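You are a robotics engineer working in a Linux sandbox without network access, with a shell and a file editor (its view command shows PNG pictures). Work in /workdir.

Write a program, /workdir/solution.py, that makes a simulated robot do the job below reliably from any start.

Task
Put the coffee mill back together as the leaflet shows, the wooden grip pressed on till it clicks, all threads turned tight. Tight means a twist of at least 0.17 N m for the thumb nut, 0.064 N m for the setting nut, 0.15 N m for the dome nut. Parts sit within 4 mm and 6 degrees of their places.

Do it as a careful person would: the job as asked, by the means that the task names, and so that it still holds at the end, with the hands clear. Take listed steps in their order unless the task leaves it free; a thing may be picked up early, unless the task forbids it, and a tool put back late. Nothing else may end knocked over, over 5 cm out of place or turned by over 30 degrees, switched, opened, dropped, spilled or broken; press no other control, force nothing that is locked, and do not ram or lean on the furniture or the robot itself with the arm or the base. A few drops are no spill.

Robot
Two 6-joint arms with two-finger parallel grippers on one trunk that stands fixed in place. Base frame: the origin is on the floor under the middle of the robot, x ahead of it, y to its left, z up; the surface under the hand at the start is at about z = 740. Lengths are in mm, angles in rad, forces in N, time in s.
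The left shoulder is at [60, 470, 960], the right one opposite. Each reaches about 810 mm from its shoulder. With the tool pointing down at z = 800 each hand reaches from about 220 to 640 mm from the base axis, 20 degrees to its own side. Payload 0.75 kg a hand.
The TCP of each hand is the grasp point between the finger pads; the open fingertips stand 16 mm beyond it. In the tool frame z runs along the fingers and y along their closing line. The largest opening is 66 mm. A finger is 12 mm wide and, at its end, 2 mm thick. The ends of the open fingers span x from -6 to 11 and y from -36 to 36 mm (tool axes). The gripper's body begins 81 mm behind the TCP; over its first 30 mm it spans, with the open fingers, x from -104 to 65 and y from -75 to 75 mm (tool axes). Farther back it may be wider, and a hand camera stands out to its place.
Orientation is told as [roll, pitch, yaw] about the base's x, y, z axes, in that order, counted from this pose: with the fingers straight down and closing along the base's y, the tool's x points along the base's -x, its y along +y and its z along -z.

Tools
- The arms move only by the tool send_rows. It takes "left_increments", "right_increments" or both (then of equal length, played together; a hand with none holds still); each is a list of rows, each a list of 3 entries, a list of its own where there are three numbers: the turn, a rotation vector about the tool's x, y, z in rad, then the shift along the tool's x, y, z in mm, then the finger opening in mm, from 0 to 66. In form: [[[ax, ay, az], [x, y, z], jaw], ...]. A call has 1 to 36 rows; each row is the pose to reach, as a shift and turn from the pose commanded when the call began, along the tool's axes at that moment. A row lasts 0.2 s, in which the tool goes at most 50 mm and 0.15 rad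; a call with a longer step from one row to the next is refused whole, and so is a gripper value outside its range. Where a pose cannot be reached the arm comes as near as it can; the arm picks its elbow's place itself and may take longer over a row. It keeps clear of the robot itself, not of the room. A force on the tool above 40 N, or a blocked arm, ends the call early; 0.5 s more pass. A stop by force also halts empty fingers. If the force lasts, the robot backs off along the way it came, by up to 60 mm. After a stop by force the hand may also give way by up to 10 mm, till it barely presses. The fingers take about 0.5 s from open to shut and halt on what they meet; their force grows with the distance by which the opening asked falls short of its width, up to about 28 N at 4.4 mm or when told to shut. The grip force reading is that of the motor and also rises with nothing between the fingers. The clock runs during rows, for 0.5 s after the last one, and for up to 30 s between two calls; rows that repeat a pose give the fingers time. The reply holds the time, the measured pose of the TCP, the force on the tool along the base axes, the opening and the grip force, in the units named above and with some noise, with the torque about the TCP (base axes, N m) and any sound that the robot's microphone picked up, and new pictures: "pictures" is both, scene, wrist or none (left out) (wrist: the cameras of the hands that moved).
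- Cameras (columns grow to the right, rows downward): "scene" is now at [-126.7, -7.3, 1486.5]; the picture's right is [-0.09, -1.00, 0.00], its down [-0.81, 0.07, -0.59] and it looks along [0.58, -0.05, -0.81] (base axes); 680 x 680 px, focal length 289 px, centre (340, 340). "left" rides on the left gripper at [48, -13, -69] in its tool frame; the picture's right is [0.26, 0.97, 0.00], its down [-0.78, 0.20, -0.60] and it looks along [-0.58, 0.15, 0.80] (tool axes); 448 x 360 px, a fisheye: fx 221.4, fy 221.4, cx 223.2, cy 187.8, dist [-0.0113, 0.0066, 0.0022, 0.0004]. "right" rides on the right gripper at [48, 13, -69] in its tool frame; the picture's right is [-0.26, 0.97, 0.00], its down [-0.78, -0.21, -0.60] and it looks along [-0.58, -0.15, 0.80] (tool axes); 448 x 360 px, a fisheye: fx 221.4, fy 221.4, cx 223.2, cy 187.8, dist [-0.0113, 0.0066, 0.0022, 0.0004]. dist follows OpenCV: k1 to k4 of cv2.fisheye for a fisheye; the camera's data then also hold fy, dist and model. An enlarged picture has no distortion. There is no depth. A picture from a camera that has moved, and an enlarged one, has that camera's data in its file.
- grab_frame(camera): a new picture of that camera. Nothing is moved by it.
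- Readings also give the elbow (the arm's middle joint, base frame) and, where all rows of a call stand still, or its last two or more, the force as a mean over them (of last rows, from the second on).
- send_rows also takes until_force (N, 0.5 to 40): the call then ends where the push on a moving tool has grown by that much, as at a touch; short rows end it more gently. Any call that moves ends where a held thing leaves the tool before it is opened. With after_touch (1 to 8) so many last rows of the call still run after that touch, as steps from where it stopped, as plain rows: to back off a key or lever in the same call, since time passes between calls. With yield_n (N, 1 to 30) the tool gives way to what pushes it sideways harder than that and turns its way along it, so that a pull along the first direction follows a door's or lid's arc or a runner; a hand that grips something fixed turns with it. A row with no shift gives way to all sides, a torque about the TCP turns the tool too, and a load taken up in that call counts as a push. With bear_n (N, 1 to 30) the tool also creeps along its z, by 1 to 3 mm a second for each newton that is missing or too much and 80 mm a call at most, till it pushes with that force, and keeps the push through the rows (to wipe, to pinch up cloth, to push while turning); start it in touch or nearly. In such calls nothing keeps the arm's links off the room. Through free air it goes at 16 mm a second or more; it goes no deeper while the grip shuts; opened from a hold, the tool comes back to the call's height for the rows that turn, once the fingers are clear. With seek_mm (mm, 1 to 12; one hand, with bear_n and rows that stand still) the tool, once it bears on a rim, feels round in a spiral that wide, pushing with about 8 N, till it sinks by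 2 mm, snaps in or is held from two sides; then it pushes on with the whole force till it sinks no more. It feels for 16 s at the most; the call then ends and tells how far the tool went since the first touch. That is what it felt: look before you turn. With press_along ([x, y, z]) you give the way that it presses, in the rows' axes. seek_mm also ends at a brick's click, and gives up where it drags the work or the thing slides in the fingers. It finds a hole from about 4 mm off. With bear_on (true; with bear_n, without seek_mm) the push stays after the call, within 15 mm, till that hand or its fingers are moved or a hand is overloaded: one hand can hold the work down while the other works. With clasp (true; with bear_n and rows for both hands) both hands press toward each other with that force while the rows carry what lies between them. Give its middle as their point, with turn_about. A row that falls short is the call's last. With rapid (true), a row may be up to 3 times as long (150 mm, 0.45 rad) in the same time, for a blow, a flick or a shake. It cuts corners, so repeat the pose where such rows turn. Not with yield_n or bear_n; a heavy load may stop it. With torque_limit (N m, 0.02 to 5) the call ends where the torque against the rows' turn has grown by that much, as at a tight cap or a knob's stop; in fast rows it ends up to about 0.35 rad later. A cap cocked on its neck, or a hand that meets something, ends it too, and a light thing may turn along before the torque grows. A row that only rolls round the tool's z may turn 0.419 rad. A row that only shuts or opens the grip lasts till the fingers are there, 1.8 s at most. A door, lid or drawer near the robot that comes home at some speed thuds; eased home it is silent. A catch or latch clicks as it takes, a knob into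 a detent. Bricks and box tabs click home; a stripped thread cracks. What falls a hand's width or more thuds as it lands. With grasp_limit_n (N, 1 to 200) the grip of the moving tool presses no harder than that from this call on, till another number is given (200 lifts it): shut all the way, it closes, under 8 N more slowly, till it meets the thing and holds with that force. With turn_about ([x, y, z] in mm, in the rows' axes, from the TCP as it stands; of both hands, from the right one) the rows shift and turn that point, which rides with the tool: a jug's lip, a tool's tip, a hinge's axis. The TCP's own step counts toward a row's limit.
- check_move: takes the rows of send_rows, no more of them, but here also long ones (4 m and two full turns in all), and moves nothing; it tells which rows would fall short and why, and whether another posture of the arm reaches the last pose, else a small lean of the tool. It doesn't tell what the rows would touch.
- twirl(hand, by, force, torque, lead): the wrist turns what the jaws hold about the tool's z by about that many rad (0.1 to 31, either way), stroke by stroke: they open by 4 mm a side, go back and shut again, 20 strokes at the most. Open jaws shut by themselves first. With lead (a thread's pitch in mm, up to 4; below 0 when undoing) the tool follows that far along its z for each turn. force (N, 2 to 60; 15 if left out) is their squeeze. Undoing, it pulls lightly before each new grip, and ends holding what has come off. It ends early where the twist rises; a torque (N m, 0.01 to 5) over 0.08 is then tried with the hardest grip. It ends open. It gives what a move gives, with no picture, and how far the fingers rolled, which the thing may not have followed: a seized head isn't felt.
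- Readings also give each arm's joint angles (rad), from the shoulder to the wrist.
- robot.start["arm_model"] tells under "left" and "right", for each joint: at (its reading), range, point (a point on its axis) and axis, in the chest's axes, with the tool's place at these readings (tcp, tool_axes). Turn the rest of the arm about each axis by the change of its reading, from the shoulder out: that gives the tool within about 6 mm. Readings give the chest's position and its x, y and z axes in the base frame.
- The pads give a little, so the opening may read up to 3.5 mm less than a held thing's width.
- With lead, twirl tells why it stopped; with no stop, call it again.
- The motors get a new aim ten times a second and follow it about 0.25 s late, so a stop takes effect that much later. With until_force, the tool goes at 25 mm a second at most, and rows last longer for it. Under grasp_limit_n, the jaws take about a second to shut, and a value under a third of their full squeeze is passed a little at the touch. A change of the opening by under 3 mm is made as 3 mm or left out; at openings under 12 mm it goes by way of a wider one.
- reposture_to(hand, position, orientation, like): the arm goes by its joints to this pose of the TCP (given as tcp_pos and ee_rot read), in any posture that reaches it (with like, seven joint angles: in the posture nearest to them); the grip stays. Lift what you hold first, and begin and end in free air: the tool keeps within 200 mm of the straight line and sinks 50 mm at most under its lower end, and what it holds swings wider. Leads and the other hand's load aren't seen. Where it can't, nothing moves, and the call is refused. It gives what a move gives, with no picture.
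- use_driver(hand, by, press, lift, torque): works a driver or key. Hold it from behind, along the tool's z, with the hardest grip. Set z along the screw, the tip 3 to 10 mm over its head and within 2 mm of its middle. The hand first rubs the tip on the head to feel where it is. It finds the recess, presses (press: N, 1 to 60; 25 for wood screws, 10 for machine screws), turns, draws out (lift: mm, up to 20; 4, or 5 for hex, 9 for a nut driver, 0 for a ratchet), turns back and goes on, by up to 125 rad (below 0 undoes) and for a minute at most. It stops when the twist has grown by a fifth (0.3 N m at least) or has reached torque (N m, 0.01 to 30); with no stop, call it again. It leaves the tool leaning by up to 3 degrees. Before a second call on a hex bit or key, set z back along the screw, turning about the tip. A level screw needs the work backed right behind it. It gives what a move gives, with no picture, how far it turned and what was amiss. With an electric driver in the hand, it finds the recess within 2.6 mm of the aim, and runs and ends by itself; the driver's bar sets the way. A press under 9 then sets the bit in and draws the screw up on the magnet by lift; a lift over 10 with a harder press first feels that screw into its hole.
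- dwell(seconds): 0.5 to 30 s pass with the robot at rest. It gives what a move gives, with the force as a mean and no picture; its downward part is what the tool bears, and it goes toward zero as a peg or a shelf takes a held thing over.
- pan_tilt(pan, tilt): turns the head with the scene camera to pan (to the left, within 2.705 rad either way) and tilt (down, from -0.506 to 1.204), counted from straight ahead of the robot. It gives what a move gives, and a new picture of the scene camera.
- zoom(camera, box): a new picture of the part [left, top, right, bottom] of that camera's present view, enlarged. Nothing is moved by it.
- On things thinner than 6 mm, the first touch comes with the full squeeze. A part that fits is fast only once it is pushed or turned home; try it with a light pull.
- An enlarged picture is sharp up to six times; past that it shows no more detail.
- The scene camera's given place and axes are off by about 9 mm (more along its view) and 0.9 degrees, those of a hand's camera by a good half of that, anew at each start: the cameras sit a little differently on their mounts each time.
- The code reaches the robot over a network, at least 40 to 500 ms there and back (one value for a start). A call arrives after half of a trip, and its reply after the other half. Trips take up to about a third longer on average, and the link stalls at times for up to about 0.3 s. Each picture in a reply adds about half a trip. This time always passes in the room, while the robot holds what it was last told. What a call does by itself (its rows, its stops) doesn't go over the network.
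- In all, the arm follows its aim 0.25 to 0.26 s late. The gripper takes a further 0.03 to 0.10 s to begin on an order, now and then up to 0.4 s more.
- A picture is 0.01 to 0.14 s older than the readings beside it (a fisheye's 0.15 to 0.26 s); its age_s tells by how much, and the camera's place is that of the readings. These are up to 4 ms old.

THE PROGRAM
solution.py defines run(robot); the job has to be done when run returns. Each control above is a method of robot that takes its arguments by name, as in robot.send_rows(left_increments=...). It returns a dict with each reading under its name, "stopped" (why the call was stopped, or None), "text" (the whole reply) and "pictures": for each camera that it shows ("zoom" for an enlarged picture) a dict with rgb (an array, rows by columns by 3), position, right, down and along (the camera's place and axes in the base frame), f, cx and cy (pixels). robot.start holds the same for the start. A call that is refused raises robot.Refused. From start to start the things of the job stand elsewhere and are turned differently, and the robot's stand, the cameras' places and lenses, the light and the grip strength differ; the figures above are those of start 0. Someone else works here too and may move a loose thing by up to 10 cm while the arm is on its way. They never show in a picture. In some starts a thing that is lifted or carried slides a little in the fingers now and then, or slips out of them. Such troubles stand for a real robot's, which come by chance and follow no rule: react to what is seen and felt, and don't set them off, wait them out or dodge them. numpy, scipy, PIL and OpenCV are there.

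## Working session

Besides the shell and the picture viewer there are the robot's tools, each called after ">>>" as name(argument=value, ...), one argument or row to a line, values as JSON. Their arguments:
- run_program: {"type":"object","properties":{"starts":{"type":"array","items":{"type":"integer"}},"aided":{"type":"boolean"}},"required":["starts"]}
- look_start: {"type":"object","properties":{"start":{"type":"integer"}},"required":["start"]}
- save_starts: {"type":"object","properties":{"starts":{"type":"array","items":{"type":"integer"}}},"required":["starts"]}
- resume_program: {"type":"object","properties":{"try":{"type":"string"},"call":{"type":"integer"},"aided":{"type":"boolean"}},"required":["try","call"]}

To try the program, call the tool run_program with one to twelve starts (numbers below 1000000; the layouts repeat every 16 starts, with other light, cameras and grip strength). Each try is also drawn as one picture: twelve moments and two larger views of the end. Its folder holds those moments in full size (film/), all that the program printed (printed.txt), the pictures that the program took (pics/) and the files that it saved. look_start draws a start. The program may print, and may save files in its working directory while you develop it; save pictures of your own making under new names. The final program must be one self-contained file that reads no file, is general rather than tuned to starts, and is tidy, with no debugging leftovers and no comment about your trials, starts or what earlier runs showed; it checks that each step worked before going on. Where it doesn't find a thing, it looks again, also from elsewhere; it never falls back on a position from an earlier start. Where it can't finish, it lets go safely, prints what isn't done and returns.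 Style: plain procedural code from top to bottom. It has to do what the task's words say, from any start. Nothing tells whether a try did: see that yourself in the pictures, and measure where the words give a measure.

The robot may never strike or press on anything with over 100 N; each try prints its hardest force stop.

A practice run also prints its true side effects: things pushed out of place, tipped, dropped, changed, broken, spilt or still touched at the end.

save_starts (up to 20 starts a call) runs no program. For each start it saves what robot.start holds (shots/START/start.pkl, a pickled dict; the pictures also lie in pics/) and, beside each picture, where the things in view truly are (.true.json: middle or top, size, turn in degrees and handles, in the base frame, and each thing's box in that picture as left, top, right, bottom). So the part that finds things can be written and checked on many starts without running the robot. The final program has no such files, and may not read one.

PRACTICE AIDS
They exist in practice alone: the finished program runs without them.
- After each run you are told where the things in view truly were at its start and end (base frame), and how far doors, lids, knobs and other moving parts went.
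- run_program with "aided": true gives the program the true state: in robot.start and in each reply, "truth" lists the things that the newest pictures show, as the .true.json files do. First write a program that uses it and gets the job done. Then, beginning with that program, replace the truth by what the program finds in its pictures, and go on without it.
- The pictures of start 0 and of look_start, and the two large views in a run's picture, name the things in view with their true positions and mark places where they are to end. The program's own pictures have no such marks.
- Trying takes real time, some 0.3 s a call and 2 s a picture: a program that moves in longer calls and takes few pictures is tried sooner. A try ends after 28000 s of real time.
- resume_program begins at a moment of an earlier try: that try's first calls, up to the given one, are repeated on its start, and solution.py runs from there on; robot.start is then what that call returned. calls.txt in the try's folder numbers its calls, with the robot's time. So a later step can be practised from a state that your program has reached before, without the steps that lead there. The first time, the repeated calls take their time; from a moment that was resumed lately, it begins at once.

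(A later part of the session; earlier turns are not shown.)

```bash
cd /workdir && cat src/x_arm.py && cat src/x_plan.py
```

```text
import pickle
np.set_printoptions(precision=1,suppress=True,linewidth=200)
DOWN=np.diag([-1.,1,-1])
SHOULDER={'left':np.array([60.,470,960]),'right':np.array([60.,-470,960])}
UPPER,FORE,HAND=305.85,300.0,199.7
S={};LOG=[];SHOTS=[];LAG=[]
ARM={h:dict(cmd=None,way=np.zeros(6),bias=np.zeros(6),jaw=66.,off=np.zeros(6)) for h in SHOULDER}
BAND=np.array([5,13,6,3,3,6])*1e-3; SAG=np.array([0,2.45,2.2,40,15,40])*1e-3
def Rx(a): return turn([a,0,0])
def Ry(a): return turn([0,a,0])
def Rz(a): return turn([0,0,a])
def rotvec(R): return Ro.from_matrix(R[:3,:3]).as_rotvec()
def chain(h,q):
    R0=Rz(q[0]);A=R0@Ry(q[1]); B=A@Ry(q[2]); C=B@Rz(q[3]); D=C@Ry(q[4]); E=D@Rz(q[5])
    s=SHOULDER[h]; e=s+UPPER*A[:,2]; w=e+FORE*B[:,2]
    return np.array([s,s,e,w,w,w]),np.array([[0,0,1],R0[:,1],A[:,1],B[:,2],C[:,1],D[:,2]]),frame(w+HAND*E[:,2],E)
def fk(h,q): return chain(h,q)[2]
def grav(h,q):
    P,Z,T=chain(h,q)
    ms=[(0.8,(P[1]+P[2])/2,2),(0.9,(P[2]+P[3])/2,3),(0.9,apply(T,[-12,0,-115]),6)]
    return np.array([sum(Z[j]@np.cross(c-P[j],[0,0,-9.81e-3*m]) for m,c,n in ms if j<n) for j in range(6)])
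def ik(h,T,lim=1):
    w=T[:3,3]-HAND*T[:3,2]-SHOULDER[h]; d=np.linalg.norm(w)
    c=(d*d-UPPER**2-FORE**2)/(2*UPPER*FORE)
    if c>lim: return None
    e=np.arccos(c)
    q=[np.arctan2(w[1],w[0]),np.arccos(w[2]/d)-np.arctan2(FORE*np.sin(e),UPPER+FORE*c),e]
    M=(Rz(q[0])@Ry(q[1]+e)).T@T[:3,:3]
    return np.array(q+[np.arctan2(M[1,2],M[0,2]),np.arccos(M[2,2]),np.arctan2(M[2,1],-M[2,0])])
def aim(p,yaw,tilt=0,roll=0): return frame(p,Rz(np.radians(yaw))@Ry(-np.radians(tilt))@Rx(np.radians(roll))@DOWN)
def up(T,z): return frame([0,0,z])@T
def call(name,**k):
    r=getattr(S['robot'],name)(**k)
    if 'left_tcp_pos' in r: S['r']=r
    LOG.append((name,k,{a:b for a,b in r.items() if a!='pictures'}))
    return r
def joints(h): return ik(h,frame(S['r'][h+'_tcp_pos'],Ro.from_euler('xyz',S['r'][h+'_ee_rot']).as_matrix()@DOWN))
def tool(h): return fk(h,joints(h)+ARM[h]['off'])
def lag(h,q):
    g=grav(h,q)
    return (ARM[h]['way']*[4,3+1.25*abs(g[1]),8,2.6,2.1,5]-g*[0,2.45,2.75,10,6,0])/1000+ARM[h]['bias']
def rebase(h):
    a=ARM[h]; a['goal']=joints(h); a['bias']+=a['cmd']-a['goal']-lag(h,a['goal'])
def sync(h):
    a=ARM[h]; a['bias']*=0; a['way']*=0; a['goal']=joints(h); q=a['cmd']=a['goal']+lag(h,a['goal']); T=fk(h,q)
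    call('reposture_to',hand=h,position=list(T[:3,3]),orientation=list(Ro.from_matrix(T[:3,:3]@DOWN).as_euler('xyz')),like=S['r'][h+'_joint angles'])
def adopt(h):
    a=ARM[h]; a['cmd']=a['goal']=joints(h); a['way']*=0
def play(h,Q,jaw=None,keen=.002,relax=True,**k):
    a=ARM[h]; a['jaw']=a['jaw'] if jaw is None else jaw; Q=list(Q)+[Q[-1]]*2*relax
    for i in range(0,len(Q),36):
        C=inv(fk(h,a['cmd'])); rows=[]
        for j,q in enumerate(Q[i:i+36],i+1):
            a['way']=np.clip(a['way']+(q-a['goal'])/keen,-1,1)*(j<len(Q) or not relax); a['goal']=q; a['cmd']=q+lag(h,q)
            D=C@fk(h,a['cmd']); rows.append([list(rotvec(D)),list(D[:3,3]),float(a['jaw'])])
        r=call('send_rows',**{h+'_increments':rows},**k)
        if 'out of reach' in r['text']: print('REACH',[l for l in r['text'].split('\n') if 'reach' in l])
        if r['stopped']: print('STOP',r['stopped']); adopt(h); return r
    return r
def move(h,T,speed=30,straight=True,jaw=None,**k):
    a=ARM[h]; A=fk(h,a['goal']+a['off']); q0,q1=a['goal'],ik(h,T)-a['off']
    n=int(np.ceil(1.6*max(np.linalg.norm(T[:3,3]-A[:3,3])/speed,np.abs(q1-q0)[:3].sum()/.12,(np.abs(q1-q0)[3:].max()+abs(q1-q0)[0])/min(.13,speed/200),.1)))
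    s=(1-np.cos(np.pi*np.arange(1,n+1)/n))/2
    Q=[ik(h,nudge(A,t*np.r_[T[:3,3]-A[:3,3],rotvec(T@inv(A))]))-a['off'] if straight else q0+t*(q1-q0) for t in s]
    return play(h,Q,jaw,**k)
def miss(h,T,at):
    X=tool(h); return np.r_[apply(T,at)-apply(X,at),rotvec(T@inv(X))[2]]
def shift(h,d,n=1,**k):
    a=ARM[h]; C=fk(h,a['cmd']); a['cmd']=ik(h,frame(d)@C)
    r=call('send_rows',**{h+'_increments':[[[0,0,0],list(np.array(d)@C[:3,:3]*(i+1)/n),float(a['jaw'])] for i in range(n)]},**k)
    if r['stopped']: print('STOP',r['stopped']); adopt(h)
    a['goal']=joints(h)
def glide(h,T,depth,at=(0,0,10),step=1.2,give=4.5):
    R=Rz(joints(h)[0]); E=[]
    for j in range(80):
        e=-miss(h,T,at)[:3]@R; E.append(np.r_[e,S['r'][h+'_force'][2]]); u=(ARM[h]['cmd'][0]-joints(h)[0])*500
        late=max([e[2]-E[i][2]+step*(j-i) for i in range(max(0,j-int(give/step)-3),j+1)])
        if e[2]<-depth or (late>give and e[2]<4): break
        shift(h,R@[np.clip(-.3*e[0],-.2,.2)*step,-.6*e[1]-3*np.clip(e[1]/.6,-1,1)-u,-step])
    E=np.array(E)[-12:].T; print(' r',E[0],'\n t',E[1],'\n z',E[2],'\n F',E[3]); return e[2]<-depth
def trim(h,T,*a):
    d=miss(h,T,(0,0,10))
    if np.abs(d[:3]).max()>1.5: rebase(h); move(h,T,5); d=miss(h,T,(0,0,10))
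    return -d[:3]
def jaws(h,w,**k): 
    r=play(h,[ARM[h]['goal']]*2,w,**k); return r[h+'_width']
def truth(*names):
    r=call('grab_frame',camera='scene'); S['truth']=r['truth']
    for t in r['truth']:
        if NAMES.get(t['name']) in names: print('  T',t['name'],t['centre'],'yaw',(t['yaw']+270)%360-180,'tilt',t.get('tilt'),t['foot_top_z'])
    B={}
    for b in from_truth(r['truth']): B[b['kind']+('2' if b['kind'] in B else '')]=b['T']
    return B
def shot(cam,tag='',box=None):
    r=call('grab_frame',camera=cam) if box is None else call('zoom',camera=cam,box=box)
    p=r['pictures'][cam if box is None else 'zoom']
    SHOTS.append(dict(cam=cam,tag=tag,pic=p,box=box,read={a:b for a,b in S['r'].items() if a!='pictures'},truth=r.get('truth')))
    return p
def see(tag,P,s=45):
    if 'sv' not in S: S['sv']=view(call('grab_frame',camera='scene')['pictures']['scene'])
    u=project(S['sv'],P); shot('scene',tag,[u[0]-s,u[1]-s,u[0]+s,u[1]+s])
def save(): pickle.dump((SHOTS,LOG,LAG),open('data.pkl','wb'))
def st(h,tag=''):
    a=ARM[h]; r=S['r']; print(tag,tool(h)[:3,3],'err',fk(h,joints(h))[:3,3]-fk(h,a['goal'])[:3,3],'F',r[h+'_force'],'w',r[h+'_width'])
def begin(robot):
    S['robot']=robot; S['r']=robot.start
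    if 'left_tcp_pos' not in S['r']: call('dwell',seconds=.5)
    for h,o in {'left': [0.0016, 0.005, -0.0105, -0.0032, 0.0154, 0.0436], 'right': [-0.0189, -0.0094, 0.0078, 0.0562, -0.0066, 0.0252]}.items():
        ARM[h]['off']=np.array(o); sync(h); ARM[h]['jaw']=66 if S['r'][h+'_grip_force']<5 else 0
def park(h): move(h,aim([300,330 if h=='left' else -330,1000],0),straight=False)
def run(robot):
    begin(robot)
    try: main()
    finally: save()
LOW=np.array([-3.0,-1.2,0.4,-1.5,0.35,-2.5]); HIGH=np.array([3.0,1.37,2.7,1.5,2.1,2.5])
def dots(m,spacing=4):
    out=[]
    for a,b,c in m['V'][m['F']]:
        n=int(max(np.linalg.norm([a-b,b-c,c-a],axis=1))/spacing*1.5)+1
        i,j=np.tril_indices(n+1); out.append(a+np.outer(i,b-a)/n+np.outer(j,c-b)/n)
    P=np.vstack([m['V']]+out)
    return P[np.unique(np.round(P/spacing),axis=0,return_index=True)[1]]
MESH={k:build(k) for k in D0}; DOTS={k:dots(m) for k,m in MESH.items()}
DOTS['board']=np.vstack([DOTS['board'][np.hypot(*DOTS['board'][:,:2].T)>20],dots(mesh(tube(21.5,20.9,8)))]); DOTS['board']=DOTS['board'][np.hypot(*DOTS['board'][:,:2].T)>20]
def planes(V): return np.unique(ConvexHull(V).equations.round(4),axis=0)
SECT=[(16,-6,11,0,2),(-27,-19,24,0,23),(-50,-28,32,5,31),(-80,-28,32,6,33)]
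FINGER=[planes([(x,y,s[0]) for s in pair for x in s[1:3] for y in s[3:]]) for pair in zip(SECT,SECT[1:])]
BODY=[planes(v) for v in([(a*x,b*y,z) for a in(-1,1) for b in(-1,1) for x,y in((21,75),(33,25)) for z in(-80,-104)],box(30,65,-29,29,-92,-65)[0],box(-116,-20,-24,24,-148,-96)[0],box(-32,32,-32,32,-230,-100)[0])]
def gap(P,pieces): return min((P@e[:,:3].T+e[:,3]).max(1).min(initial=99) for e in pieces)
FIXED=np.array([(x,y,z) for x in(180,150,120) for y in range(-400,401,8) for z in(810,830)]+[(730+(z-740)*.15,y,z) for y in range(-560,-50,12) for z in range(740,1100,12)],float)
def clearance(T,jaw,P,own=None):
    P=apply(inv(T),P); P=P[(np.abs(P-[-25,0,-105])<[115,100,145]).all(1)]
    F=np.c_[P[:,0],np.abs(P[:,1])-jaw/2,P[:,2]]
    c=min(gap(P,BODY),gap(F,FINGER)+2,25)
    if own is not None:
        P=apply(inv(T),own); F=np.c_[P[:,0],np.abs(P[:,1])-jaw/2,P[:,2]]
        c=min(c,gap(P,BODY)*2,25 if gap(F,FINGER)>.8 else -1)
    return c
def grips(kind):
    ring=lambda n,a=0:[a+360*i/n for i in range(n)]
    L={'case':[(-52.9,y,z,(90,-90),8) for y in(-12,0,12) for z in(66,71)]+[(x,-49.7,z,(0,),14.3) for x in(-12,0) for z in(66,71)],
     'board':[(s*41.2,0,1.5,(90,-90),41.6) for s in(-1,1)]+[(0,s*41.2,1.5,(0,180),41.6) for s in(-1,1)],
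     'tray':[(x,0,14,(0,180),56.8) for x in(-22,)]+[(-22,s*26.5,16,(0,180),3.8) for s in(-1,1)],
     'ring':[(0,0,17,ring(24),52)],'spindle':[(0,0,82,ring(24),8)],'bridge':[(0,0,-3,(90,-90),18)],'thumb':[(0,0,2.5,ring(12,15),24.1)],'setting':[(0,0,2,ring(10),32.3)],
     'dome':[(0,0,2,ring(8,22.5),23.3)],'spacer':[(0,0,2.5,ring(24),16)],'collar':[(0,0,2,ring(24),18)],'crank':[(0,-30,-3,(90,-90),10.8)],'grip':[(0,0,17,ring(24),28)]}
    if kind=='hopper': return [(flat(0,0,0,np.radians(a))@frame([0,-37.5,24],Rx(np.radians(27)))@aim([0,0,0],y,t)@frame([-2,0,-8]),3,abs(t)) for a in ring(24) for y in(0,180) for t in(0,-20,20)]
    out=[]
    for x,y,low,yaws,w in L[kind]:
        for t in(0,12,24,35,43,50,56,-12,-24,-35,-43,-50):
            r=np.radians(t)
            out+=[(aim([x,y,low+5*np.cos(r)+8.5*abs(np.sin(r))],a,t)@frame([-3*np.sign(t),0,-11]),w,abs(t)*(1 if t>0 else 1.3)+min(abs(x),abs(y))) for a in yaws]
    return out
SYM=dict(case=1,board=2,tray=1,bridge=2,crank=1)
def strain(h,T,rise):
    Q=[ik(h,up(T,z)) for z in(0,rise)]
    if any(q is None or (q<LOW).any() or (q>HIGH).any() for q in Q): return None
    return 60*max(0,.75-Q[0][2])+10*abs(Q[0][3])+3*abs(Q[0][5])
def plan(kind,T,goal,others,rise=70,hands=('left','right'),drop=0,upright=False):
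    P=np.vstack([apply(t,DOTS[k]) for k,t in others]+[FIXED]); best=[]; memo={}
    def cost(h,X,G,w,rise,own):
        key=(h,tuple((X@G).round(1).ravel()))
        if key not in memo:
            s=strain(h,X@G,rise); c=-1 if s is None else clearance(X@G,min(66,w+(14 if own else 8)),P,apply(X,DOTS[kind]) if own else None)
            memo[key]=np.inf if c<1.5 else s+200/c
        return memo[key]
    n=SYM.get(kind,24)
    for h in hands:
        for G,w,c in grips(kind):
            if upright and G[2,2]>-.99: continue
            c+=cost(h,T,G,w,100,True)
            if c==np.inf: continue
            for i in range(n):
                E=goal@flat(0,0,0,2*np.pi*i/n); best.append((c+cost(h,E@flat(0,0,drop),G,w,rise,False),h,G,w,E))
    b=min(best,key=lambda b:b[0],default=None)
    return b if b and b[0]<np.inf else None
def desc(T): return f"az{np.degrees(np.arctan2(T[1,1],T[0,1]))-90:.0f}/t{np.degrees(np.arccos(-T[2,2].clip(-1,1)))*(1 if T[2,0]<=1e-6 else -1):.0f}"
SEAT=dict(board=flat(0,0,85),tray=flat(-12.5,0,8.5),ring=flat(0,0,73),spindle=flat(0,0,70),hopper=flat(0,0,93),bridge=flat(0,0,125),thumb=flat(0,50,131),thumb2=flat(0,-50,131),spacer=flat(0,0,131),setting=flat(0,0,144),crank=flat(0,0,154,-np.pi/4),collar=flat(0,0,168),dome=flat(0,0,176),grip=flat(-56.6,-56.6,159))

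def others(B,name): return [(n.strip('2'),t) for n,t in B.items() if n!=name]
def over(h,T,z=990,**k):
    ARM[h]['bias']*=0
    A=tool(h)
    if A[2,3]<z-30:
        for r in(0,15,30,50,70):
            X=frame(np.r_[unit(SHOULDER[h][:2]-A[:2,3])*r,z-A[2,3]])@A
            if ik(h,X,.85) is not None: break
        move(h,X,straight=False)
    for r in(0,15,30,50,70):
        X=frame(np.r_[unit(SHOULDER[h][:2]-T[:2,3])*r,max(0,z-T[2,3])])@T
        if ik(h,X,.85) is not None: break
    move(h,X,straight=False,**k); move(h,T,straight=False,**k)
def pick(h,T,w):
    over(h,up(T,40),jaw=min(66,w+14)); move(h,up(T,5),8); rebase(h); move(h,T,6); print('at',trim(h,T),'w',jaws(h,0)); shot(h,'got')
    move(h,up(T,40),8)
def release(h,w,rise=60):
    a=ARM[h]; a['goal']=joints(h); a['bias']*=0; a['way']*=0; play(h,[a['goal']]*2); jaws(h,min(66,w+10)); rebase(h)
    T=tool(h); move(h,up(T,15),5); move(h,up(T,rise),15); sync(h)
def extra(): print('   ',[l for l in S['r']['text'].split('\n') if not l.startswith(('left_','right_','chest','head','left joints','right joints'))])
def seek(h,n=8,mm=5):
    C=fk(h,ARM[h]['cmd'])
    call('send_rows',**{h+'_increments':[[[0,0,0],[0,0,0],ARM[h]['jaw']]]*5},bear_n=n,seek_mm=mm,press_along=list(-C[2,:3])); extra(); adopt(h); ARM[h]['bias']*=0; st(h,'seek')
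def bring(name,goal,rise,**k):
    kind=name.strip('2')
    for i in range(3):
        B=truth(); c,h,G,w,E=plan(kind,B[name],goal,others(B,name),**k); print('==',name,h,round(c),desc(B[name]@G),desc(E@G))
        pick(h,B[name]@G,w)
        if S['r'][h+'_width']>w-4 and S['r'][h+'_width']>1: return h,G,w,E
def near(kind,P):
    truth(kind); return min([b['T'] for b in from_truth(S['truth']) if b['kind']==kind],key=lambda T:np.linalg.norm(T[:3,3]-P))
def hover(h,kind,G,E,z):
    over(h,up(E@G,z+30),z=max(990,(E@G)[2,3]+z+30),speed=20); X=near(kind,E[:3,3]); shot(h,'hovz',[130,70,320,260])
    d=(tool(h)@inv(G))[:3,3]-X[:3,3]; d[2]=0; print('held off',d); rebase(h)
    return frame(d)@E@G
def goal_of(name):
    kind=name.strip('2'); B=truth(); C=B['case']; goal=C@SEAT[name]
    if kind in('spacer','setting','crank','collar','dome','bridge'): goal[:2,3]=B['spindle'][:2,3]
    if kind in('spindle','hopper'): goal[:2,3]=B['ring'][:2,3]
    if kind=='ring': goal[:2,3]=B['board'][:2,3]
    return goal
def peck(h,T,kind,depth=3):
    for o in[(0,0),(.8,0),(-.8,0),(0,.8),(0,-.8),(.8,.8),(-.8,-.8),(-.8,.8),(.8,-.8)]:
        X=frame([*o,0])@T; move(h,up(X,9),4,relax=False)
        if glide(h,X,depth): return X
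        move(h,up(X,18),5); truth(kind,'spindle')
    raise SystemExit
def put(name,entry,stop=False,goal=None,depth=None,**k):
    kind=name.strip('2'); goal=goal_of(name) if goal is None else goal
    h,G,w,E=bring(name,goal,70,**k); T=up(hover(h,kind,G,E,entry),entry); print('call',len(LOG))
    if stop: return h,T
    T=peck(h,T,kind); glide(h,T,entry-1 if depth is None else depth,step=2.5,give=6); truth(kind)
    release(h,w,70); truth(kind,'case'); shot(h,name); print('call',len(LOG)); return h,T
def away(h): over(h,aim([300,330 if h=='left' else -330,1000],0))
def tw(h,n,**k):
    for i in range(n):
        r=call('twirl',hand=h,**k); extra(); st(h,'tw'); print(r[h+'_moment'],r[h+'_joint angles'])
        if r['stopped']: break
def roll(h,by,dz=0,rate=.4,**k):
    a=ARM[h]; n=int(abs(by)/rate)+1; rows=[[[0,0,by*i/n],[0,0,dz*i/n],float(a['jaw'])] for i in range(1,n+1)]; q6=a['cmd'][5]+by
    a['cmd']=ik(h,fk(h,a['cmd'])@frame([0,0,dz],Rz(by))); r=call('send_rows',**{h+'_increments':rows},**k)
    if r['stopped']: print('STOP',r['stopped']); adopt(h)
    a['goal']=joints(h); print('roll q6',joints(h)[5].round(2),tool(h)[:3,3],'F',r[h+'_force'],'Mz',r[h+'_moment'][2],'w',r[h+'_width'],r[h+'_grip_force'],'t',r['t']); return r
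def jaw(h,w,**k): ARM[h]['jaw']=w; shift(h,[0,0,0],**k)
def yaws(*k):
    B=truth(); print('   ',[(n,list(B[n][:3,3].round().astype(int).tolist()),int(np.degrees(np.arctan2(B[n][1,0],B[n][0,0])))) for n in k if n in B]); return B
def centre(h,P):
    T=tool(h); T[:3,3]=P; T[:3,:3]=turn(np.cross(T[:3,2],[0,0,-1]))@T[:3,:3]; sync(h); move(h,T); trim(h,T)
```

```bash
cd /workdir && cat dev/vis0.py dev/models.py dev/ba.py
```

```text
import numpy as np, cv2
from scipy.spatial.transform import Rotation as Ro
from scipy.spatial import ConvexHull
def frame(p=(0,0,0),R=np.eye(3)):
    T=np.eye(4); T[:3,:3]=R; T[:3,3]=p; return T
def turn(v): return cv2.Rodrigues(np.array(v,float))[0]
def flat(x,y,z,yaw=0): return frame([x,y,z],turn([0,0,yaw]))
def apply(T,X): return np.asarray(X,float)@T[:3,:3].T+T[:3,3]
inv=np.linalg.inv
def unit(v): return v/(np.linalg.norm(v,axis=-1,keepdims=True)+1e-12)
def lathe(profile,n=32,at=(0,0),phase=0):
    a=2*np.pi*(np.arange(n)+phase)/n
    V=np.array([[at[0]+r*np.cos(t),at[1]+r*np.sin(t),z] for r,z in profile for t in a])
    F=[]
    for i in range(len(profile)-1):
        for j in range(n):
            p,q=i*n+j,i*n+(j+1)%n
            if profile[i][0]: F.append((p,q,q+n))
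            if profile[i+1][0]: F.append((p,q+n,p+n))
    return V,np.array(F)
BOXF=np.array([(0,1,3),(0,3,2),(4,6,7),(4,7,5),(0,4,5),(0,5,1),(2,3,7),(2,7,6),(0,2,6),(0,6,4),(1,5,7),(1,7,3)])
def box(x0,x1,y0,y1,z0,z1):
    return np.array([[x,y,z] for x in sorted((x0,x1)) for y in sorted((y0,y1)) for z in (z0,z1)],float),BOXF
def hull(V):
    V=np.array(V,float); h=ConvexHull(V); F=h.simplices.copy()
    n=np.cross(V[F[:,1]]-V[F[:,0]],V[F[:,2]]-V[F[:,0]])
    bad=(n*h.equations[:,:3]).sum(1)<0; F[bad]=F[bad,::-1]
    return V,F
def hole(r,z,at=(0,0),n=24): return lathe([(r+.05,z+.02),(r,z+.02),(r,z-1)],n,at)
def mesh(*solids):
    V=np.vstack([s[0] for s in solids]); o=np.cumsum([0]+[len(s[0]) for s in solids])
    F=np.vstack([s[1]+k for s,k in zip(solids,o)])
    N=unit(np.cross(V[F[:,1]]-V[F[:,0]],V[F[:,2]]-V[F[:,0]]))
    side={(f[i],f[i-2]):k for k,f in enumerate(F.tolist()) for i in range(3)}
    E=np.array([(a,b,k,side[b,a]) for (a,b),k in side.items() if a<b and (b,a) in side])
    c=(N[E[:,2]]*N[E[:,3]]).sum(1)
    return dict(V=V,F=F,N=N,E=E[c<0.9999],sharp=c[c<0.9999]<0.6)
def view(pic):
    T=frame(pic['position'],Ro.from_matrix(np.array([pic['right'],pic['down'],pic['along']]).T).as_matrix())
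    im=cv2.GaussianBlur(pic['rgb'].astype(np.float32),(0,0),0.9); lev=cv2.blur(cv2.blur(im,(21,21)),(21,21))+25
    g=np.dstack([cv2.Sobel(im,cv2.CV_32F,1,0,scale=1/8)/lev,cv2.Sobel(im,cv2.CV_32F,0,1,scale=1/8)/lev])
    return dict(T=T,f=pic['f'],c=np.array([pic['cx'],pic['cy']])-0.5,dist=pic.get('dist'),rgb=pic['rgb'],gx=g[...,:3].copy(),gy=g[...,3:].copy())
def pixel(v,P):
    if v['dist'] is None: return v['f']*P[...,:2]/np.maximum(P[...,2:],1e-3)+v['c']
    r=np.hypot(P[...,0],P[...,1])+1e-9; t=np.arctan2(r,P[...,2]); k=v['dist']; t2=t*t
    return v['f']*(t*(1+t2*(k[0]+t2*(k[1]+t2*(k[2]+t2*k[3]))))/r)[...,None]*P[...,:2]+v['c']
def project(v,X): return pixel(v,apply(inv(v['T']),X))
def ray(v,uv):
    d=(np.array(uv,float)-v['c'])/v['f']
    if v['dist'] is None: P=np.concatenate([d,np.ones_like(d[...,:1])],-1)
    else:
        r=np.linalg.norm(d,axis=-1,keepdims=True)+1e-9; t=r; k=v['dist']
        for _ in range(6): t2=t*t; t=r/(1+t2*(k[0]+t2*(k[1]+t2*(k[2]+t2*k[3]))))
        P=np.concatenate([d/r*np.sin(t),np.cos(t)],-1)
    return unit(P)@v['T'][:3,:3].T
def onplane(v,uv,z):
    d=ray(v,uv); p=v['T'][:3,3]; return p+d*((z-p[2])/d[...,2:])
def edges(v,bodies,spacing=4):
    """-> per body (edge idx, t)"""
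    C=inv(v['T']); tri=[]; out=[]; H,W=v['rgb'].shape[:2]
    for b in bodies:
        m=b['mesh']; T=C@b['T']; V=apply(T,m['V'])
        front=((m['N']@T[:3,:3].T)*V[m['F'][:,0]]).sum(1)<0
        E=m['E']; f1,f2=front[E[:,2]],front[E[:,3]]
        k=np.flatnonzero((f1!=f2)|(m['sharp']&f1))
        A,B=V[E[k,0]],V[E[k,1]]
        L=np.linalg.norm(unit(A)-unit(B),axis=1)*v['f']; cum=np.r_[0,np.cumsum(L)]
        s=np.arange(spacing/2,cum[-1],spacing); i=np.searchsorted(cum,s)-1; t=((s-cum[i])/L[i])[:,None]
        P=A[i]+t*(B[i]-A[i]); u=pixel(v,P)
        ok=(u>4).all(1)&(u<[W-5,H-5]).all(1)&(unit(P)[:,2]>0.5)
        out.append([E[k[i[ok]],:2],t[ok],P[ok]])
        tri.append(V[m['F'][front]])
    for tr in tri:
        tr=tr[np.abs(np.linalg.det(tr))>1e-3]
        if not len(tr): continue
        d=unit(tr.reshape(-1,3)); mid=unit(d.mean(0)); cone=(d@mid).min()
        M=inv(tr).astype(np.float32)
        for o in out:
            near=np.flatnonzero(unit(o[2])@mid>=cone)
            if not len(near): continue
            P=o[2][near]; P=(P-0.7*unit(P)).astype(np.float32)
            a,b,c=(P@M[:,:,i].T for i in range(3))
            keep=np.ones(len(o[2]),bool); keep[near[((a>0)&(b>0)&(c>0)&(a+b+c>1)).any(1)]]=False
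            o[:]=[x[keep] for x in o]
    return out
def peaks(v,u,n,reach,K=3):
    s=np.arange(-reach-1,reach+1.01,0.5)
    tg=n[:,::-1]*[1,-1]; g=0; gt=0
    for o in (-1.5,0,1.5):
        P=((u+o*tg)[:,None]+s[:,None]*n[:,None]).astype(np.float32)
        gx,gy=(cv2.remap(v[k],P,None,cv2.INTER_CUBIC) for k in('gx','gy'))
        g=g+gx*n[:,None,:1]+gy*n[:,None,1:]; gt=gt+gx*tg[:,None,:1]+gy*tg[:,None,1:]
    g=np.linalg.norm(g,axis=2)/3; gt=np.linalg.norm(gt,axis=2)[:,1:-1]/3
    a,b,c=g[:,:-2],g[:,1:-1],g[:,2:]
    w=((b>a)&(b>=c))*b*b/(b*b+0.04**2+4*gt*gt)
    d=s[1:-1]+0.25*(a-c)/np.minimum(a-2*b+c,-1e-9)
    k=np.argsort(-w,axis=1)[:,:K]
    w=np.take_along_axis(w,k,1)
    return np.where(w>0,np.take_along_axis(d,k,1),0),np.where(w>0.12,w,0)
def draw(v,bodies,scale=1,col=(0,255,0),spacing=4):
    im=cv2.resize(v['rgb'][:,:,::-1],None,fx=scale,fy=scale,interpolation=cv2.INTER_CUBIC)
    for e,t,P in edges(v,bodies,spacing):
        for u in (pixel(v,P)+.5)*scale-.5: im[int(round(u[1])),int(round(u[0]))]=col
    return im
def nudge(T,x):
    return frame(T[:3,3]+x[:3],turn(x[3:])@T[:3,:3])
from vis0 import *
import json,os
D0=dict(
 case=dict(b=64.3,bh=8.5,w=56.8,d=56.8,sw=42.5,fw=48.9,h=84,sl=30.2,sh=45.8,pw=17.3,pz=67,pt=6,sy=50,sr=3,st=144,th=128,br=1.5),
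 tray=dict(w=28.4,x1=61.4,x0=-38.7,h=31.3,t=3.8,fx=-45.5,fw=28.8,fh=33.3,fl=3.7,kz=17.7,kr=7.8,k0=-62.6,k1=-55.5),
 board=dict(w=62,h=8,r=20.9,sy=50,sr=3.9),
 ring=dict(R=26,r=20.1,ri=15.3,h0=20,h=25),
 spindle=dict(R=14,h0=7,r1=7.1,h1=28,r=4,th=76,h=113,rt=3),
 hopper=dict(r0=30.4,h0=7,R=43.1,h=31.7,Ri=39.9,ri=27.3),
 bridge=dict(l=61,w=9,h=6,r=4.5,sy=50,sr=3.75),
 crank=dict(R=9.6,h=14,r=4.4,L=80,w=5.4,t=5.2,pr=7.9,ph=5.3,pin=3.1,H=22),
 spacer=dict(R=8,h=12,r=4.5),collar=dict(R=9,h=8,r=4.5),
 thumb=dict(R=12.5,h=13,r=3.3),setting=dict(R=17,h=10,r=4.3),
 dome=dict(R=12.6,h=11,r=9.5,H=19.3),
 grip=dict(r=9,h0=21,R=14,h1=23.2,h2=31.7,r3=13,h3=33.5,r4=9,H=37),
 rest=dict(l=42.4,y0=21,y1=29,h=10,w=5.8,h2=4),
 finger=dict(t1=9,t2=-1.3,tt=1.16,ax=1.47,az=-4.56,at=9,b1=25.4,b1t=25.1,b1x=18.4,i1=12.3,b2=-20.2,i2=-10,b2t=24.4,b2x=-20.7,y=0,lean=5.2,z=15.74))
if os.path.exists('/workdir/dev/dims.json'):
    for k,v in json.load(open('/workdir/dev/dims.json')).items(): D0[k].update({a:b for a,b in v.items() if a in D0[k]})
def tube(R,r,h,n=32,at=(0,0),phase=0): return lathe([(r,0),(R,0),(R,h),(r,h),(r,0)],n,at,phase)
def finger(t1,t2,tt,ax,az,at,b1,b1t,b1x,i1,b2,i2,b2t,b2x,y,lean,z,sg=1):
    V=np.array([(t1,0,z),(t2,0,z),(b2,lean,-36),(i2,lean,-36),(ax,lean*(16-az)/52,az),(i1,lean,-36),(b1,lean,-36),
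       (t1,tt,z),(t2,tt,z),(b2x,b2t,-36),(i2,b2t,-36),(ax,at,az),(i1,b1t,-36),(b1x,b1t,-36)],float)+[0,y,0]
    F=[(0,4,1),(1,4,3),(1,3,2),(0,5,4),(0,6,5)]
    F+=[(a+7,c+7,b+7) for a,b,c in F]+[f for i in range(7) for f in((i,(i+1)%7,(i+1)%7+7),(i,(i+1)%7+7,i+7))]
    F=np.array(F)
    return V*[1,sg,1],F[:,::-1] if sg>0 else F
def solids(kind,d):
    g=type('g',(),d)
    if kind=='case':
        s=[hull([(a*(g.b-i),b*(g.b-i),z) for a in(-1,1) for b in(-1,1) for i,z in((0,0.5),(g.br*.3,g.bh-.4))]),box(-g.pw,g.pw,-g.sw,g.sw,g.pz-g.pt,g.pz),box(-g.d,-g.fw,-g.sw,g.sw,g.sh,g.h),box(g.d,g.fw,-g.sw,g.sw,g.bh,g.h)]
        for k in(-1,1):
            s+=[box(-g.d,g.d,k*g.sw,k*g.w,g.bh,g.h),box(-g.d,g.fw,k*g.sl,k*g.sw,g.bh,g.sh),lathe([(g.sr,g.h),(g.sr,g.st-1),(g.sr-.8,g.st),(0,g.st)],12,(0,k*g.sy))]
        return s
    if kind=='tray':
        V,F=lathe([(3,-g.fx),(3,-g.k1-1.5),(g.kr,-g.k1),(g.kr,-g.k0-3),(4,-g.k0),(0,-g.k0)],16)
        return [box(g.fx,g.x0,-g.fw,g.fw,0,g.fh),box(g.x0,g.x1,g.w-g.t,g.w,0,g.h),box(g.x0,g.x1,-g.w+g.t,-g.w,0,g.h),box(g.x1-g.t,g.x1,-g.w+g.t,g.w-g.t,0,g.h),box(g.x0,g.x1-g.t,-g.w+g.t,g.w-g.t,0,g.fl),(V[:,[2,1,0]]*[-1,1,1]+[0,0,g.kz],F)]
    if kind=='board': return [box(-g.w,g.w,-g.w,g.w,0,g.h),hole(g.r,g.h,n=40),hole(g.sr,g.h,(0,g.sy)),hole(g.sr,g.h,(0,-g.sy))]
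    if kind=='bridge': return [box(-g.w,g.w,-g.l,g.l,0,g.h),hole(g.r,g.h),hole(g.sr,g.h,(0,g.sy)),hole(g.sr,g.h,(0,-g.sy))]
    if kind=='ring': return [lathe([(g.ri,0),(g.r,0),(g.r,g.h0),(g.R,g.h0),(g.R,g.h),(g.ri,g.h),(g.ri,0)],40)]
    if kind=='spindle': return [lathe([(0,0),(g.R,0),(g.R,g.h0),(g.r1,g.h1),(g.r,g.h1),(g.r,g.h-1.2),(g.rt,g.h),(0,g.h)],24)]
    if kind=='hopper': return [lathe([(g.ri,0),(g.r0,0),(g.r0,g.h0),(g.R,g.h),(g.Ri,g.h),(g.ri,g.h0),(g.ri,0)],48)]
    if kind=='crank': return [tube(g.R,g.r,g.h),box(-g.w,g.w,-g.L+5,-8,0,g.t),lathe([(0,0),(g.pr,0),(g.pr,g.ph),(g.pin,g.ph),(g.pin,g.H),(0,g.H)],20,(0,-g.L))]
    if kind in('spacer','collar'): return [tube(g.R,g.r,g.h)]
    if kind=='thumb': return [lathe([(0,0),(g.R,0),(g.R,g.h),(0,g.h)],12),hole(g.r,g.h)]
    if kind=='setting': return [lathe([(0,0),(g.R,0),(g.R,g.h),(0,g.h)],10),hole(g.r,g.h)]
    if kind=='dome': return [lathe([(0,0),(g.R,0),(g.R,g.h),(0,g.h)],8),lathe([(g.r+.05,g.h+.02)]+[(g.r*np.cos(a),g.h+.02+(g.H-g.h)*np.sin(a)) for a in np.radians([0,20,40,60,75])]+[(0,g.H)],24)]
    if kind=='grip': return [lathe([(0,0),(g.r,0),(g.r,g.h0),(g.R-1.5,g.h0+1),(g.R,g.h1),(g.R-.3,g.h2),(g.r3,g.h3),(g.r4,g.H-.4),(0,g.H)])]
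    if kind=='rest': return [box(-g.l,g.l,k*g.y0,k*g.y1,0,g.h) for k in(-1,1)]+[box(-g.w,g.w,-g.y0,g.y0,0,g.h2)]
    if kind=='finger': return [finger(**d)]
    if kind=='finger-': return [finger(**d,sg=-1)]
def build(kind,D=D0,grad=False):
    d=D[kind.strip('-')]; m=mesh(*solids(kind,d))
    if kind.startswith('finger'):
        keep=[tuple(e[:2]) in[(0,1),(1,2),(3,4),(4,5),(0,6),(7,13),(8,9),(7,8)] for e in m['E'].tolist()]; m['E']=m['E'][keep]; m['sharp']=m['sharp'][keep]
    if grad: m['dV']={k:(np.vstack([s[0] for s in solids(kind,{**d,k:d[k]+.01})])-m['V'])/.01 for k in d}
    return m
NAMES={'mill case':'case','grounds tray':'tray','top board':'board','burr ring':'ring','burr spindle':'spindle','red hopper':'hopper','iron bridge':'bridge','white spacer':'spacer','mill crank':'crank','brass collar':'collar','thumb nut':'thumb','setting nut':'setting','dome nut':'dome','wooden grip':'grip','bridge rest':'rest'}
def from_truth(truth):
    B=[]
    for t in truth:
        if t['name'] not in NAMES: continue
        k=NAMES[t['name']]; T=flat(*t['centre'][:2],t['foot_top_z'][0],np.radians(t['yaw']+90))
        if k=='crank': T=T@flat(0,39,0)
        if k=='bridge' and not any(x['name']=='bridge rest' for x in truth): B.append(dict(kind='rest',T=T@flat(-27,0,-10)))
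        B.append(dict(kind=k,T=T))
    return B
def shade(sg):
    rings=[[(-3,-1,17),(11,-1,17),(-3,3,17),(11,3,17)],[(-19,3,-27),(24,3,-27),(-19,23,-27),(19,23,-27)],[(-28,5,-50),(36,5,-50),(-28,31,-50),(34,31,-50)],[(-28,6,-80),(32,6,-80),(-28,33,-80),(32,33,-80)]]
    return mesh(*[hull(np.array(a+b)*[1,sg,1]) for a,b in zip(rings,rings[1:])])
from models import *
import scipy.sparse as sp, scipy.sparse.linalg as spl
def ent(T,sd,**k): return dict(T=T.copy(),T0=T.copy(),sd=np.r_[sd[:3],np.radians(sd[3:])]+1e-6,**k)
def offset(e): return np.r_[e['T'][:3,3]-e['T0'][:3,3],Ro.from_matrix(e['T'][:3,:3]@e['T0'][:3,:3].T).as_rotvec()]
def ba(shots,reaches,dims=(),fixed=(),D=D0,say=False,spacing=4):
    """shot: dict(v, rig, off, items=[(kind, ent or None, offT)], shade=[(mesh,T rel rig)])"""
    ents=list({id(e):e for s in shots for e in [s['rig']]+[i[1] for i in s['items']]}.values()); col={id(e):6*i for i,e in enumerate(ents)}
    keys=[(k,a) for k in dims for a in D[k] if (k,a) not in fixed]; dc={k:6*len(ents)+i for i,k in enumerate(keys)}; n=6*len(ents)+len(keys)
    kinds={i[0] for s in shots for i in s['items']}
    M=None
    for reach in reaches:
        if M is None or dims: M={k:(build(k,D,k.strip('-') in dims) if dims else MESH[k]) for k in kinds}
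        I=[];Jc=[];Val=[];Dd=[];W=[];row=0;tag=[]
        for si,s in enumerate(shots):
            v=s['v']; v['T']=s['rig']['T']@s['off']
            B=[dict(mesh=M[k],T=e['T']@o) for k,e,o in s['items']]+[dict(mesh=m,T=s['rig']['T']@o) for m,o in s.get('shade',[])]
            s['B']=B
            for (k,e,o),b,(E,t,P) in zip(s['items'],B,edges(v,B,spacing)):
                if not len(P): continue
                Rc=v['T'][:3,:3]; V=b['mesh']['V']; u=pixel(v,P)
                tg=unit(pixel(v,P+.01*unit(V[E[:,1]]-V[E[:,0]])@b['T'][:3,:3].T@Rc)-u); nn=tg[:,::-1]*[1,-1]
                d,w=peaks(v,u,nn,reach*max(1,(v['f']/400)**.5))
                G=np.stack([((pixel(v,P+.01*Rc[i])-u)*nn).sum(1)/.01 for i in range(3)],1); X=apply(v['T'],P)
                J=[G,np.cross(X-e['T'][:3,3],G),-G,-np.cross(X-s['rig']['T'][:3,3],G)]
                c=list(range(col[id(e)],col[id(e)]+6))+list(range(col[id(s['rig'])],col[id(s['rig'])]+6))
                for a,dV in b['mesh'].get('dV',{}).items():
                    if (k.strip('-'),a) in dc: J.append((((dV[E[:,0]]*(1-t)+dV[E[:,1]]*t)@b['T'][:3,:3].T)*G).sum(1)[:,None]); c.append(dc[k.strip('-'),a])
                J=np.hstack(J); I.append(np.repeat(np.arange(row,row+len(J)),len(c))); Jc.append(np.tile(c,len(J))); Val.append(J.ravel()); Dd.append(d); W.append(w); row+=len(J); tag+=[si]*len(J)
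        if not row:
            for s in shots: s["ok"]=s["n"]=0
            return
        J=sp.csr_matrix((np.concatenate(Val),(np.concatenate(I),np.concatenate(Jc))),shape=(row,n)); J.eliminate_zeros(); d=np.vstack(Dd); w=np.vstack(W)
        pi=np.r_[np.concatenate([1/e['sd']**2 for e in ents]),np.ones(len(keys))]; x0=np.r_[np.concatenate([offset(e) for e in ents]),np.zeros(len(keys))]
        x=np.zeros(n)
        for sg in np.geomspace(max(reach/2,.7),max(reach/6,.5),6):
            r=d-(J@x)[:,None]; p=w*np.exp(-r*r/(2*sg*sg)); p/=p.sum(1,keepdims=True)+.15
            k=0.25/sg**2
            H=(J.T@J.multiply(k*p.sum(1)[:,None])).toarray()+np.diag(pi)
            x=np.linalg.solve(H,J.T@(k*(p*d).sum(1))-pi*x0)
        for e in ents: e['T']=nudge(e['T'],x[col[id(e)]:][:6])
        for k in keys: D[k[0]][k[1]]=float(D[k[0]][k[1]]+x[dc[k]])
        ok=((np.abs(d-(J@x)[:,None])<.8)&(w>0)).any(1); tag=np.array(tag)
        for si,s in enumerate(shots): s['ok']=ok[tag==si].mean() if (tag==si).any() else 0; s['n']=(tag==si).sum()
        if say: print(reach,row,ok.mean().round(3))
    return H,col
MESH={k:build(k) for k in list(D0)+['finger-']}
def channels(v,blur):
    gx,gy=v['gx'],v['gy']; a,b,c=(gx*gx).sum(2),(gx*gy).sum(2),(gy*gy).sum(2); m=a+c
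    return np.stack([cv2.GaussianBlur(((a*np.cos(t)**2+2*b*np.cos(t)*np.sin(t)+c*np.sin(t)**2)/(m+1e-9))**4*m/(m+.04**2),(0,0),blur) for t in np.arange(8)*np.pi/8])
def coarse(s,span=10,step=.6,roll=6):
    v=s['v']; v['T']=s['rig']['T']@s['off']
    B=[dict(mesh=MESH[k],T=e['T']@o) for k,e,o in s['items']]+[dict(mesh=m,T=s['rig']['T']@o) for m,o in s.get('shade',[])]
    Ps=[];K=[]
    for it,b,(E,t,P) in zip(s['items'],B,edges(v,B,5)):
        V=b['mesh']['V']; tg=pixel(v,P+.01*unit(V[E[:,1]]-V[E[:,0]])@b['T'][:3,:3].T@v['T'][:3,:3])-pixel(v,P)
        Ps.append(P); K.append(np.round(np.arctan2(tg[:,0],-tg[:,1])/np.pi*8).astype(int)%8)
    P=np.vstack(Ps); K=np.concatenate(K); C=channels(v,np.radians(step)*v['f']*.5); C-=np.stack([cv2.GaussianBlur(c,(0,0),6) for c in C]); H,W=C.shape[1:]
    g=np.radians(np.arange(-span,span+.01,step)); cand=np.array([(a,b,c) for a in g for b in g for c in np.radians(np.arange(-roll,roll+.01,step*2.5))])
    Rs=Ro.from_rotvec(cand).as_matrix().astype(np.float32); sc=[]
    P=P[::max(1,len(P)//400)].astype(np.float32);K=K[::max(1,len(K)//400)]
    for R in np.array_split(Rs,10):
        u=np.round(pixel(v,P@R)).astype(int); sc.append(C[K,u[...,1].clip(0,H-1),u[...,0].clip(0,W-1)].mean(1))
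    R=Rs[np.concatenate(sc).argmax()].astype(float)
    s['rig']['T']=v['T']@frame(R=Ro.from_matrix(R).as_matrix())@inv(s['off'])
def savedims(): json.dump(D0,open('/workdir/dev/dims.json','w'))
def showdims(ks):
    for k in ks: print(k,' '.join(f'{a}={b:.2f}' for a,b in D0[k].items()))
```

```bash
cd /workdir && head -c 7000 runs/035_start9/printed.txt; echo ......; sed -n '/^def main/,$p' solution.py
```

```text
    [('setting', [272, 10, 884], -164), ('spindle', [272, 10, 810], 174)]
roll q6 -2.48 [271.4  11.1 899.7] F [0.7, 0.6, -0.9] Mz -0.08 w 39.9 0.1 t 875.5
roll q6 -2.2 [272.8   7.6 897.5] F [-1.5, 2.4, 5.4] Mz 0.12 w 30.8 32.9 t 880.8
roll q6 -1.89 [272.9   7.5 897.5] F [0.6, -1.8, 9.7] Mz 0.15 w 30.8 32.9 t 882.0
    [('setting', [273, 7, 884], 156), ('spindle', [273, 7, 810], 134), ('case', [272, 9, 740], 87)]
roll q6 -1.6 [273.1   7.3 897. ] F [-3.1, 6.3, 16.4] Mz 0.19 w 30.8 33.4 t 884.5
roll q6 -1.3 [273.1   7.3 897. ] F [-3.0, 6.6, 18.5] Mz 0.15 w 30.8 33.3 t 885.9
    [('setting', [274, 7, 884], 121), ('spindle', [274, 7, 810], 101), ('case', [272, 9, 740], 87)]
roll q6 -1.0 [274.4   7.1 890.3] F [-5.4, 10.8, 20.0] Mz 0.2 w 30.8 32.7 t 888.3
roll q6 -0.7 [274.6   6.8 889.9] F [-3.1, 5.9, 20.5] Mz 0.2 w 30.8 33.0 t 889.5
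    [('setting', [274, 7, 884], 87), ('spindle', [274, 7, 810], 70), ('case', [272, 9, 740], 87)]
roll q6 -0.44 [277.7   3.1 881. ] F [-2.2, 4.7, 17.9] Mz 1.19 w 27.7 33.3 t 891.9
roll q6 -0.13 [276.9   0.5 880.8] F [-0.6, -2.4, 19.1] Mz 1.14 w 27.7 33.3 t 893.1
    [('setting', [275, 2, 884], 52), ('spindle', [275, 2, 810], 37), ('case', [275, 2, 740], 63)]
call 31
== crank right 78 az-258/t24 az-258/t24
at [2.2 1.4 1.3] w 11.0
  T mill crank [280.0, -26.0, 965.0] yaw 12.0 tilt 0 [954.0, 976.0]
held off [0.4 2.  0. ]
call 46
 r [-0.9 -0.5 -0.3 -0.5 -0.5 -0.5 -0.3  0.2  0.6  1.1  1.2 -0.1] 
 t [-0.   0.2  0.2  0.2  0.   0.   0.  -0.1 -0.1 -0.2 -0.  -0. ] 
 z [ 8.7  7.5  6.2  4.3  3.2  2.1  1.8 -0.4 -0.7 -1.2 -1.3 -4.8] 
 F [1.2 1.  1.  0.8 1.  0.9 2.  2.1 1.8 3.3 5.5 1.2]
 r [-0.1 -0.3  0.2  0.9  0.7 -0.3 -1.  -0.8 -0.   0.7  0.4] 
 t [-0.  -0.4 -0.6 -0.2 -0.  -0.3 -0.2 -0.1 -0.2 -0.3 -0.2] 
 z [ -4.8  -6.9 -10.7 -11.4 -13.9 -16.9 -19.4 -24.6 -26.1 -27.8 -29.9] 
 F [1.2 0.7 0.9 2.8 1.3 1.7 2.  1.2 0.8 1.3 1.8]
  T mill crank [279.0, -24.0, 905.0] yaw 12.0 tilt 0 [894.0, 916.0]
  T mill case [271.0, 13.0, 812.0] yaw 57.0 tilt 0 [740.0, 884.0]
  T mill crank [279.0, -25.0, 903.0] yaw 11.0 tilt 5 [888.0, 918.0]
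call 76
== collar right 31 az23/t0 az72/t0
at [ 1.2  0.1 -0.2] w 16.3
  T brass collar [271.0, 14.0, 962.0] yaw 42.0 tilt 1 [958.0, 966.0]
held off [2.  0.1 0. ]
call 91
 r [-1.  -1.  -2.6 -2.6 -2.4 -1.7 -0.3 -0.2] 
 t [0.7 0.8 0.9 0.9 0.7 0.6 0.3 0.2] 
 z [ 6.6  4.5  1.4  1.3 -1.3 -1.9 -2.  -3.5] 
 F [ 1.5  1.2  0.8 -0.1 -2.1 -0.4  0.9  1.2]
 r [-0.2  0.7  1.7  0.9  0.3 -0.2] 
 t [ 0.2  0.4  0.1 -0.   0.1 -0. ] 
 z [ -3.5  -4.4  -5.5 -10.4 -12.9 -15.5] 
 F [1.2 1.8 1.4 1.4 1.2 1.4]
  T brass collar [271.0, 14.0, 915.0] yaw 43.0 tilt 1 [911.0, 919.0]
  T mill case [271.0, 13.0, 812.0] yaw 57.0 tilt 0 [740.0, 884.0]
  T brass collar [271.0, 14.0, 913.0] yaw 43.0 tilt 5 [908.0, 918.0]
call 112
== dome right 32 az14/t0 az64/t0
at [ 0.7  0.1 -0.5] w 22.0
  T dome nut [271.0, 12.0, 965.0] yaw 42.0 tilt 0 [956.0, 975.0]
held off [1.2 1.1 0. ]
call 126
 r [ 0.5  0.3 -0.3 -0.3 -0.4 -0.1  0.   0.4  0.4  0.9] 
 t [-0.1  0.   0.1  0.2  0.   0.1 -0.   0.   0.   0. ] 
 z [ 5.9  4.1  2.1  1.4  0.1 -0.1 -0.3 -0.7 -1.1 -1.4] 
 F [1.8 1.2 1.8 1.2 0.6 1.  1.4 1.2 1.8 1.7]
  T burr spindle [271.0, 14.0, 867.0] yaw 37.0 tilt 0 [810.0, 923.0]
  T mill crank [278.0, -25.0, 903.0] yaw 11.0 tilt 5 [888.0, 918.0]
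  T brass collar [271.0, 14.0, 913.0] yaw 43.0 tilt 5 [908.0, 918.0]
  T dome nut [271.0, 15.0, 935.0] yaw 42.0 tilt 1 [925.0, 945.0]
call 137
......
def main():
    h='left'; ARM[h]['jaw']=40; B=yaws('setting','spindle')
    roll(h,-2.5-joints(h)[5]); centre(h,B['setting'][:3,3]+[0,0,13]); jaw(h,0)
    for i in range(4): shift(h,[0,0,-11],2); roll(h,.3,rate=.1); roll(h,.3,rate=.1); yaws('setting','spindle','case')
    shift(h,[0,0,40],4); release(h,33,70); away(h); print('call',len(LOG))
    put('crank',29,hands=['right']); put('collar',15,hands=['right'])
    h,T=put('dome',7,stop=True,upright=True,hands=['right']); move(h,up(T,9),4,relax=False); glide(h,T,10); truth('dome','crank','collar','spindle'); print('call',len(LOG)); shot(h,'on',[130,70,320,260])
```

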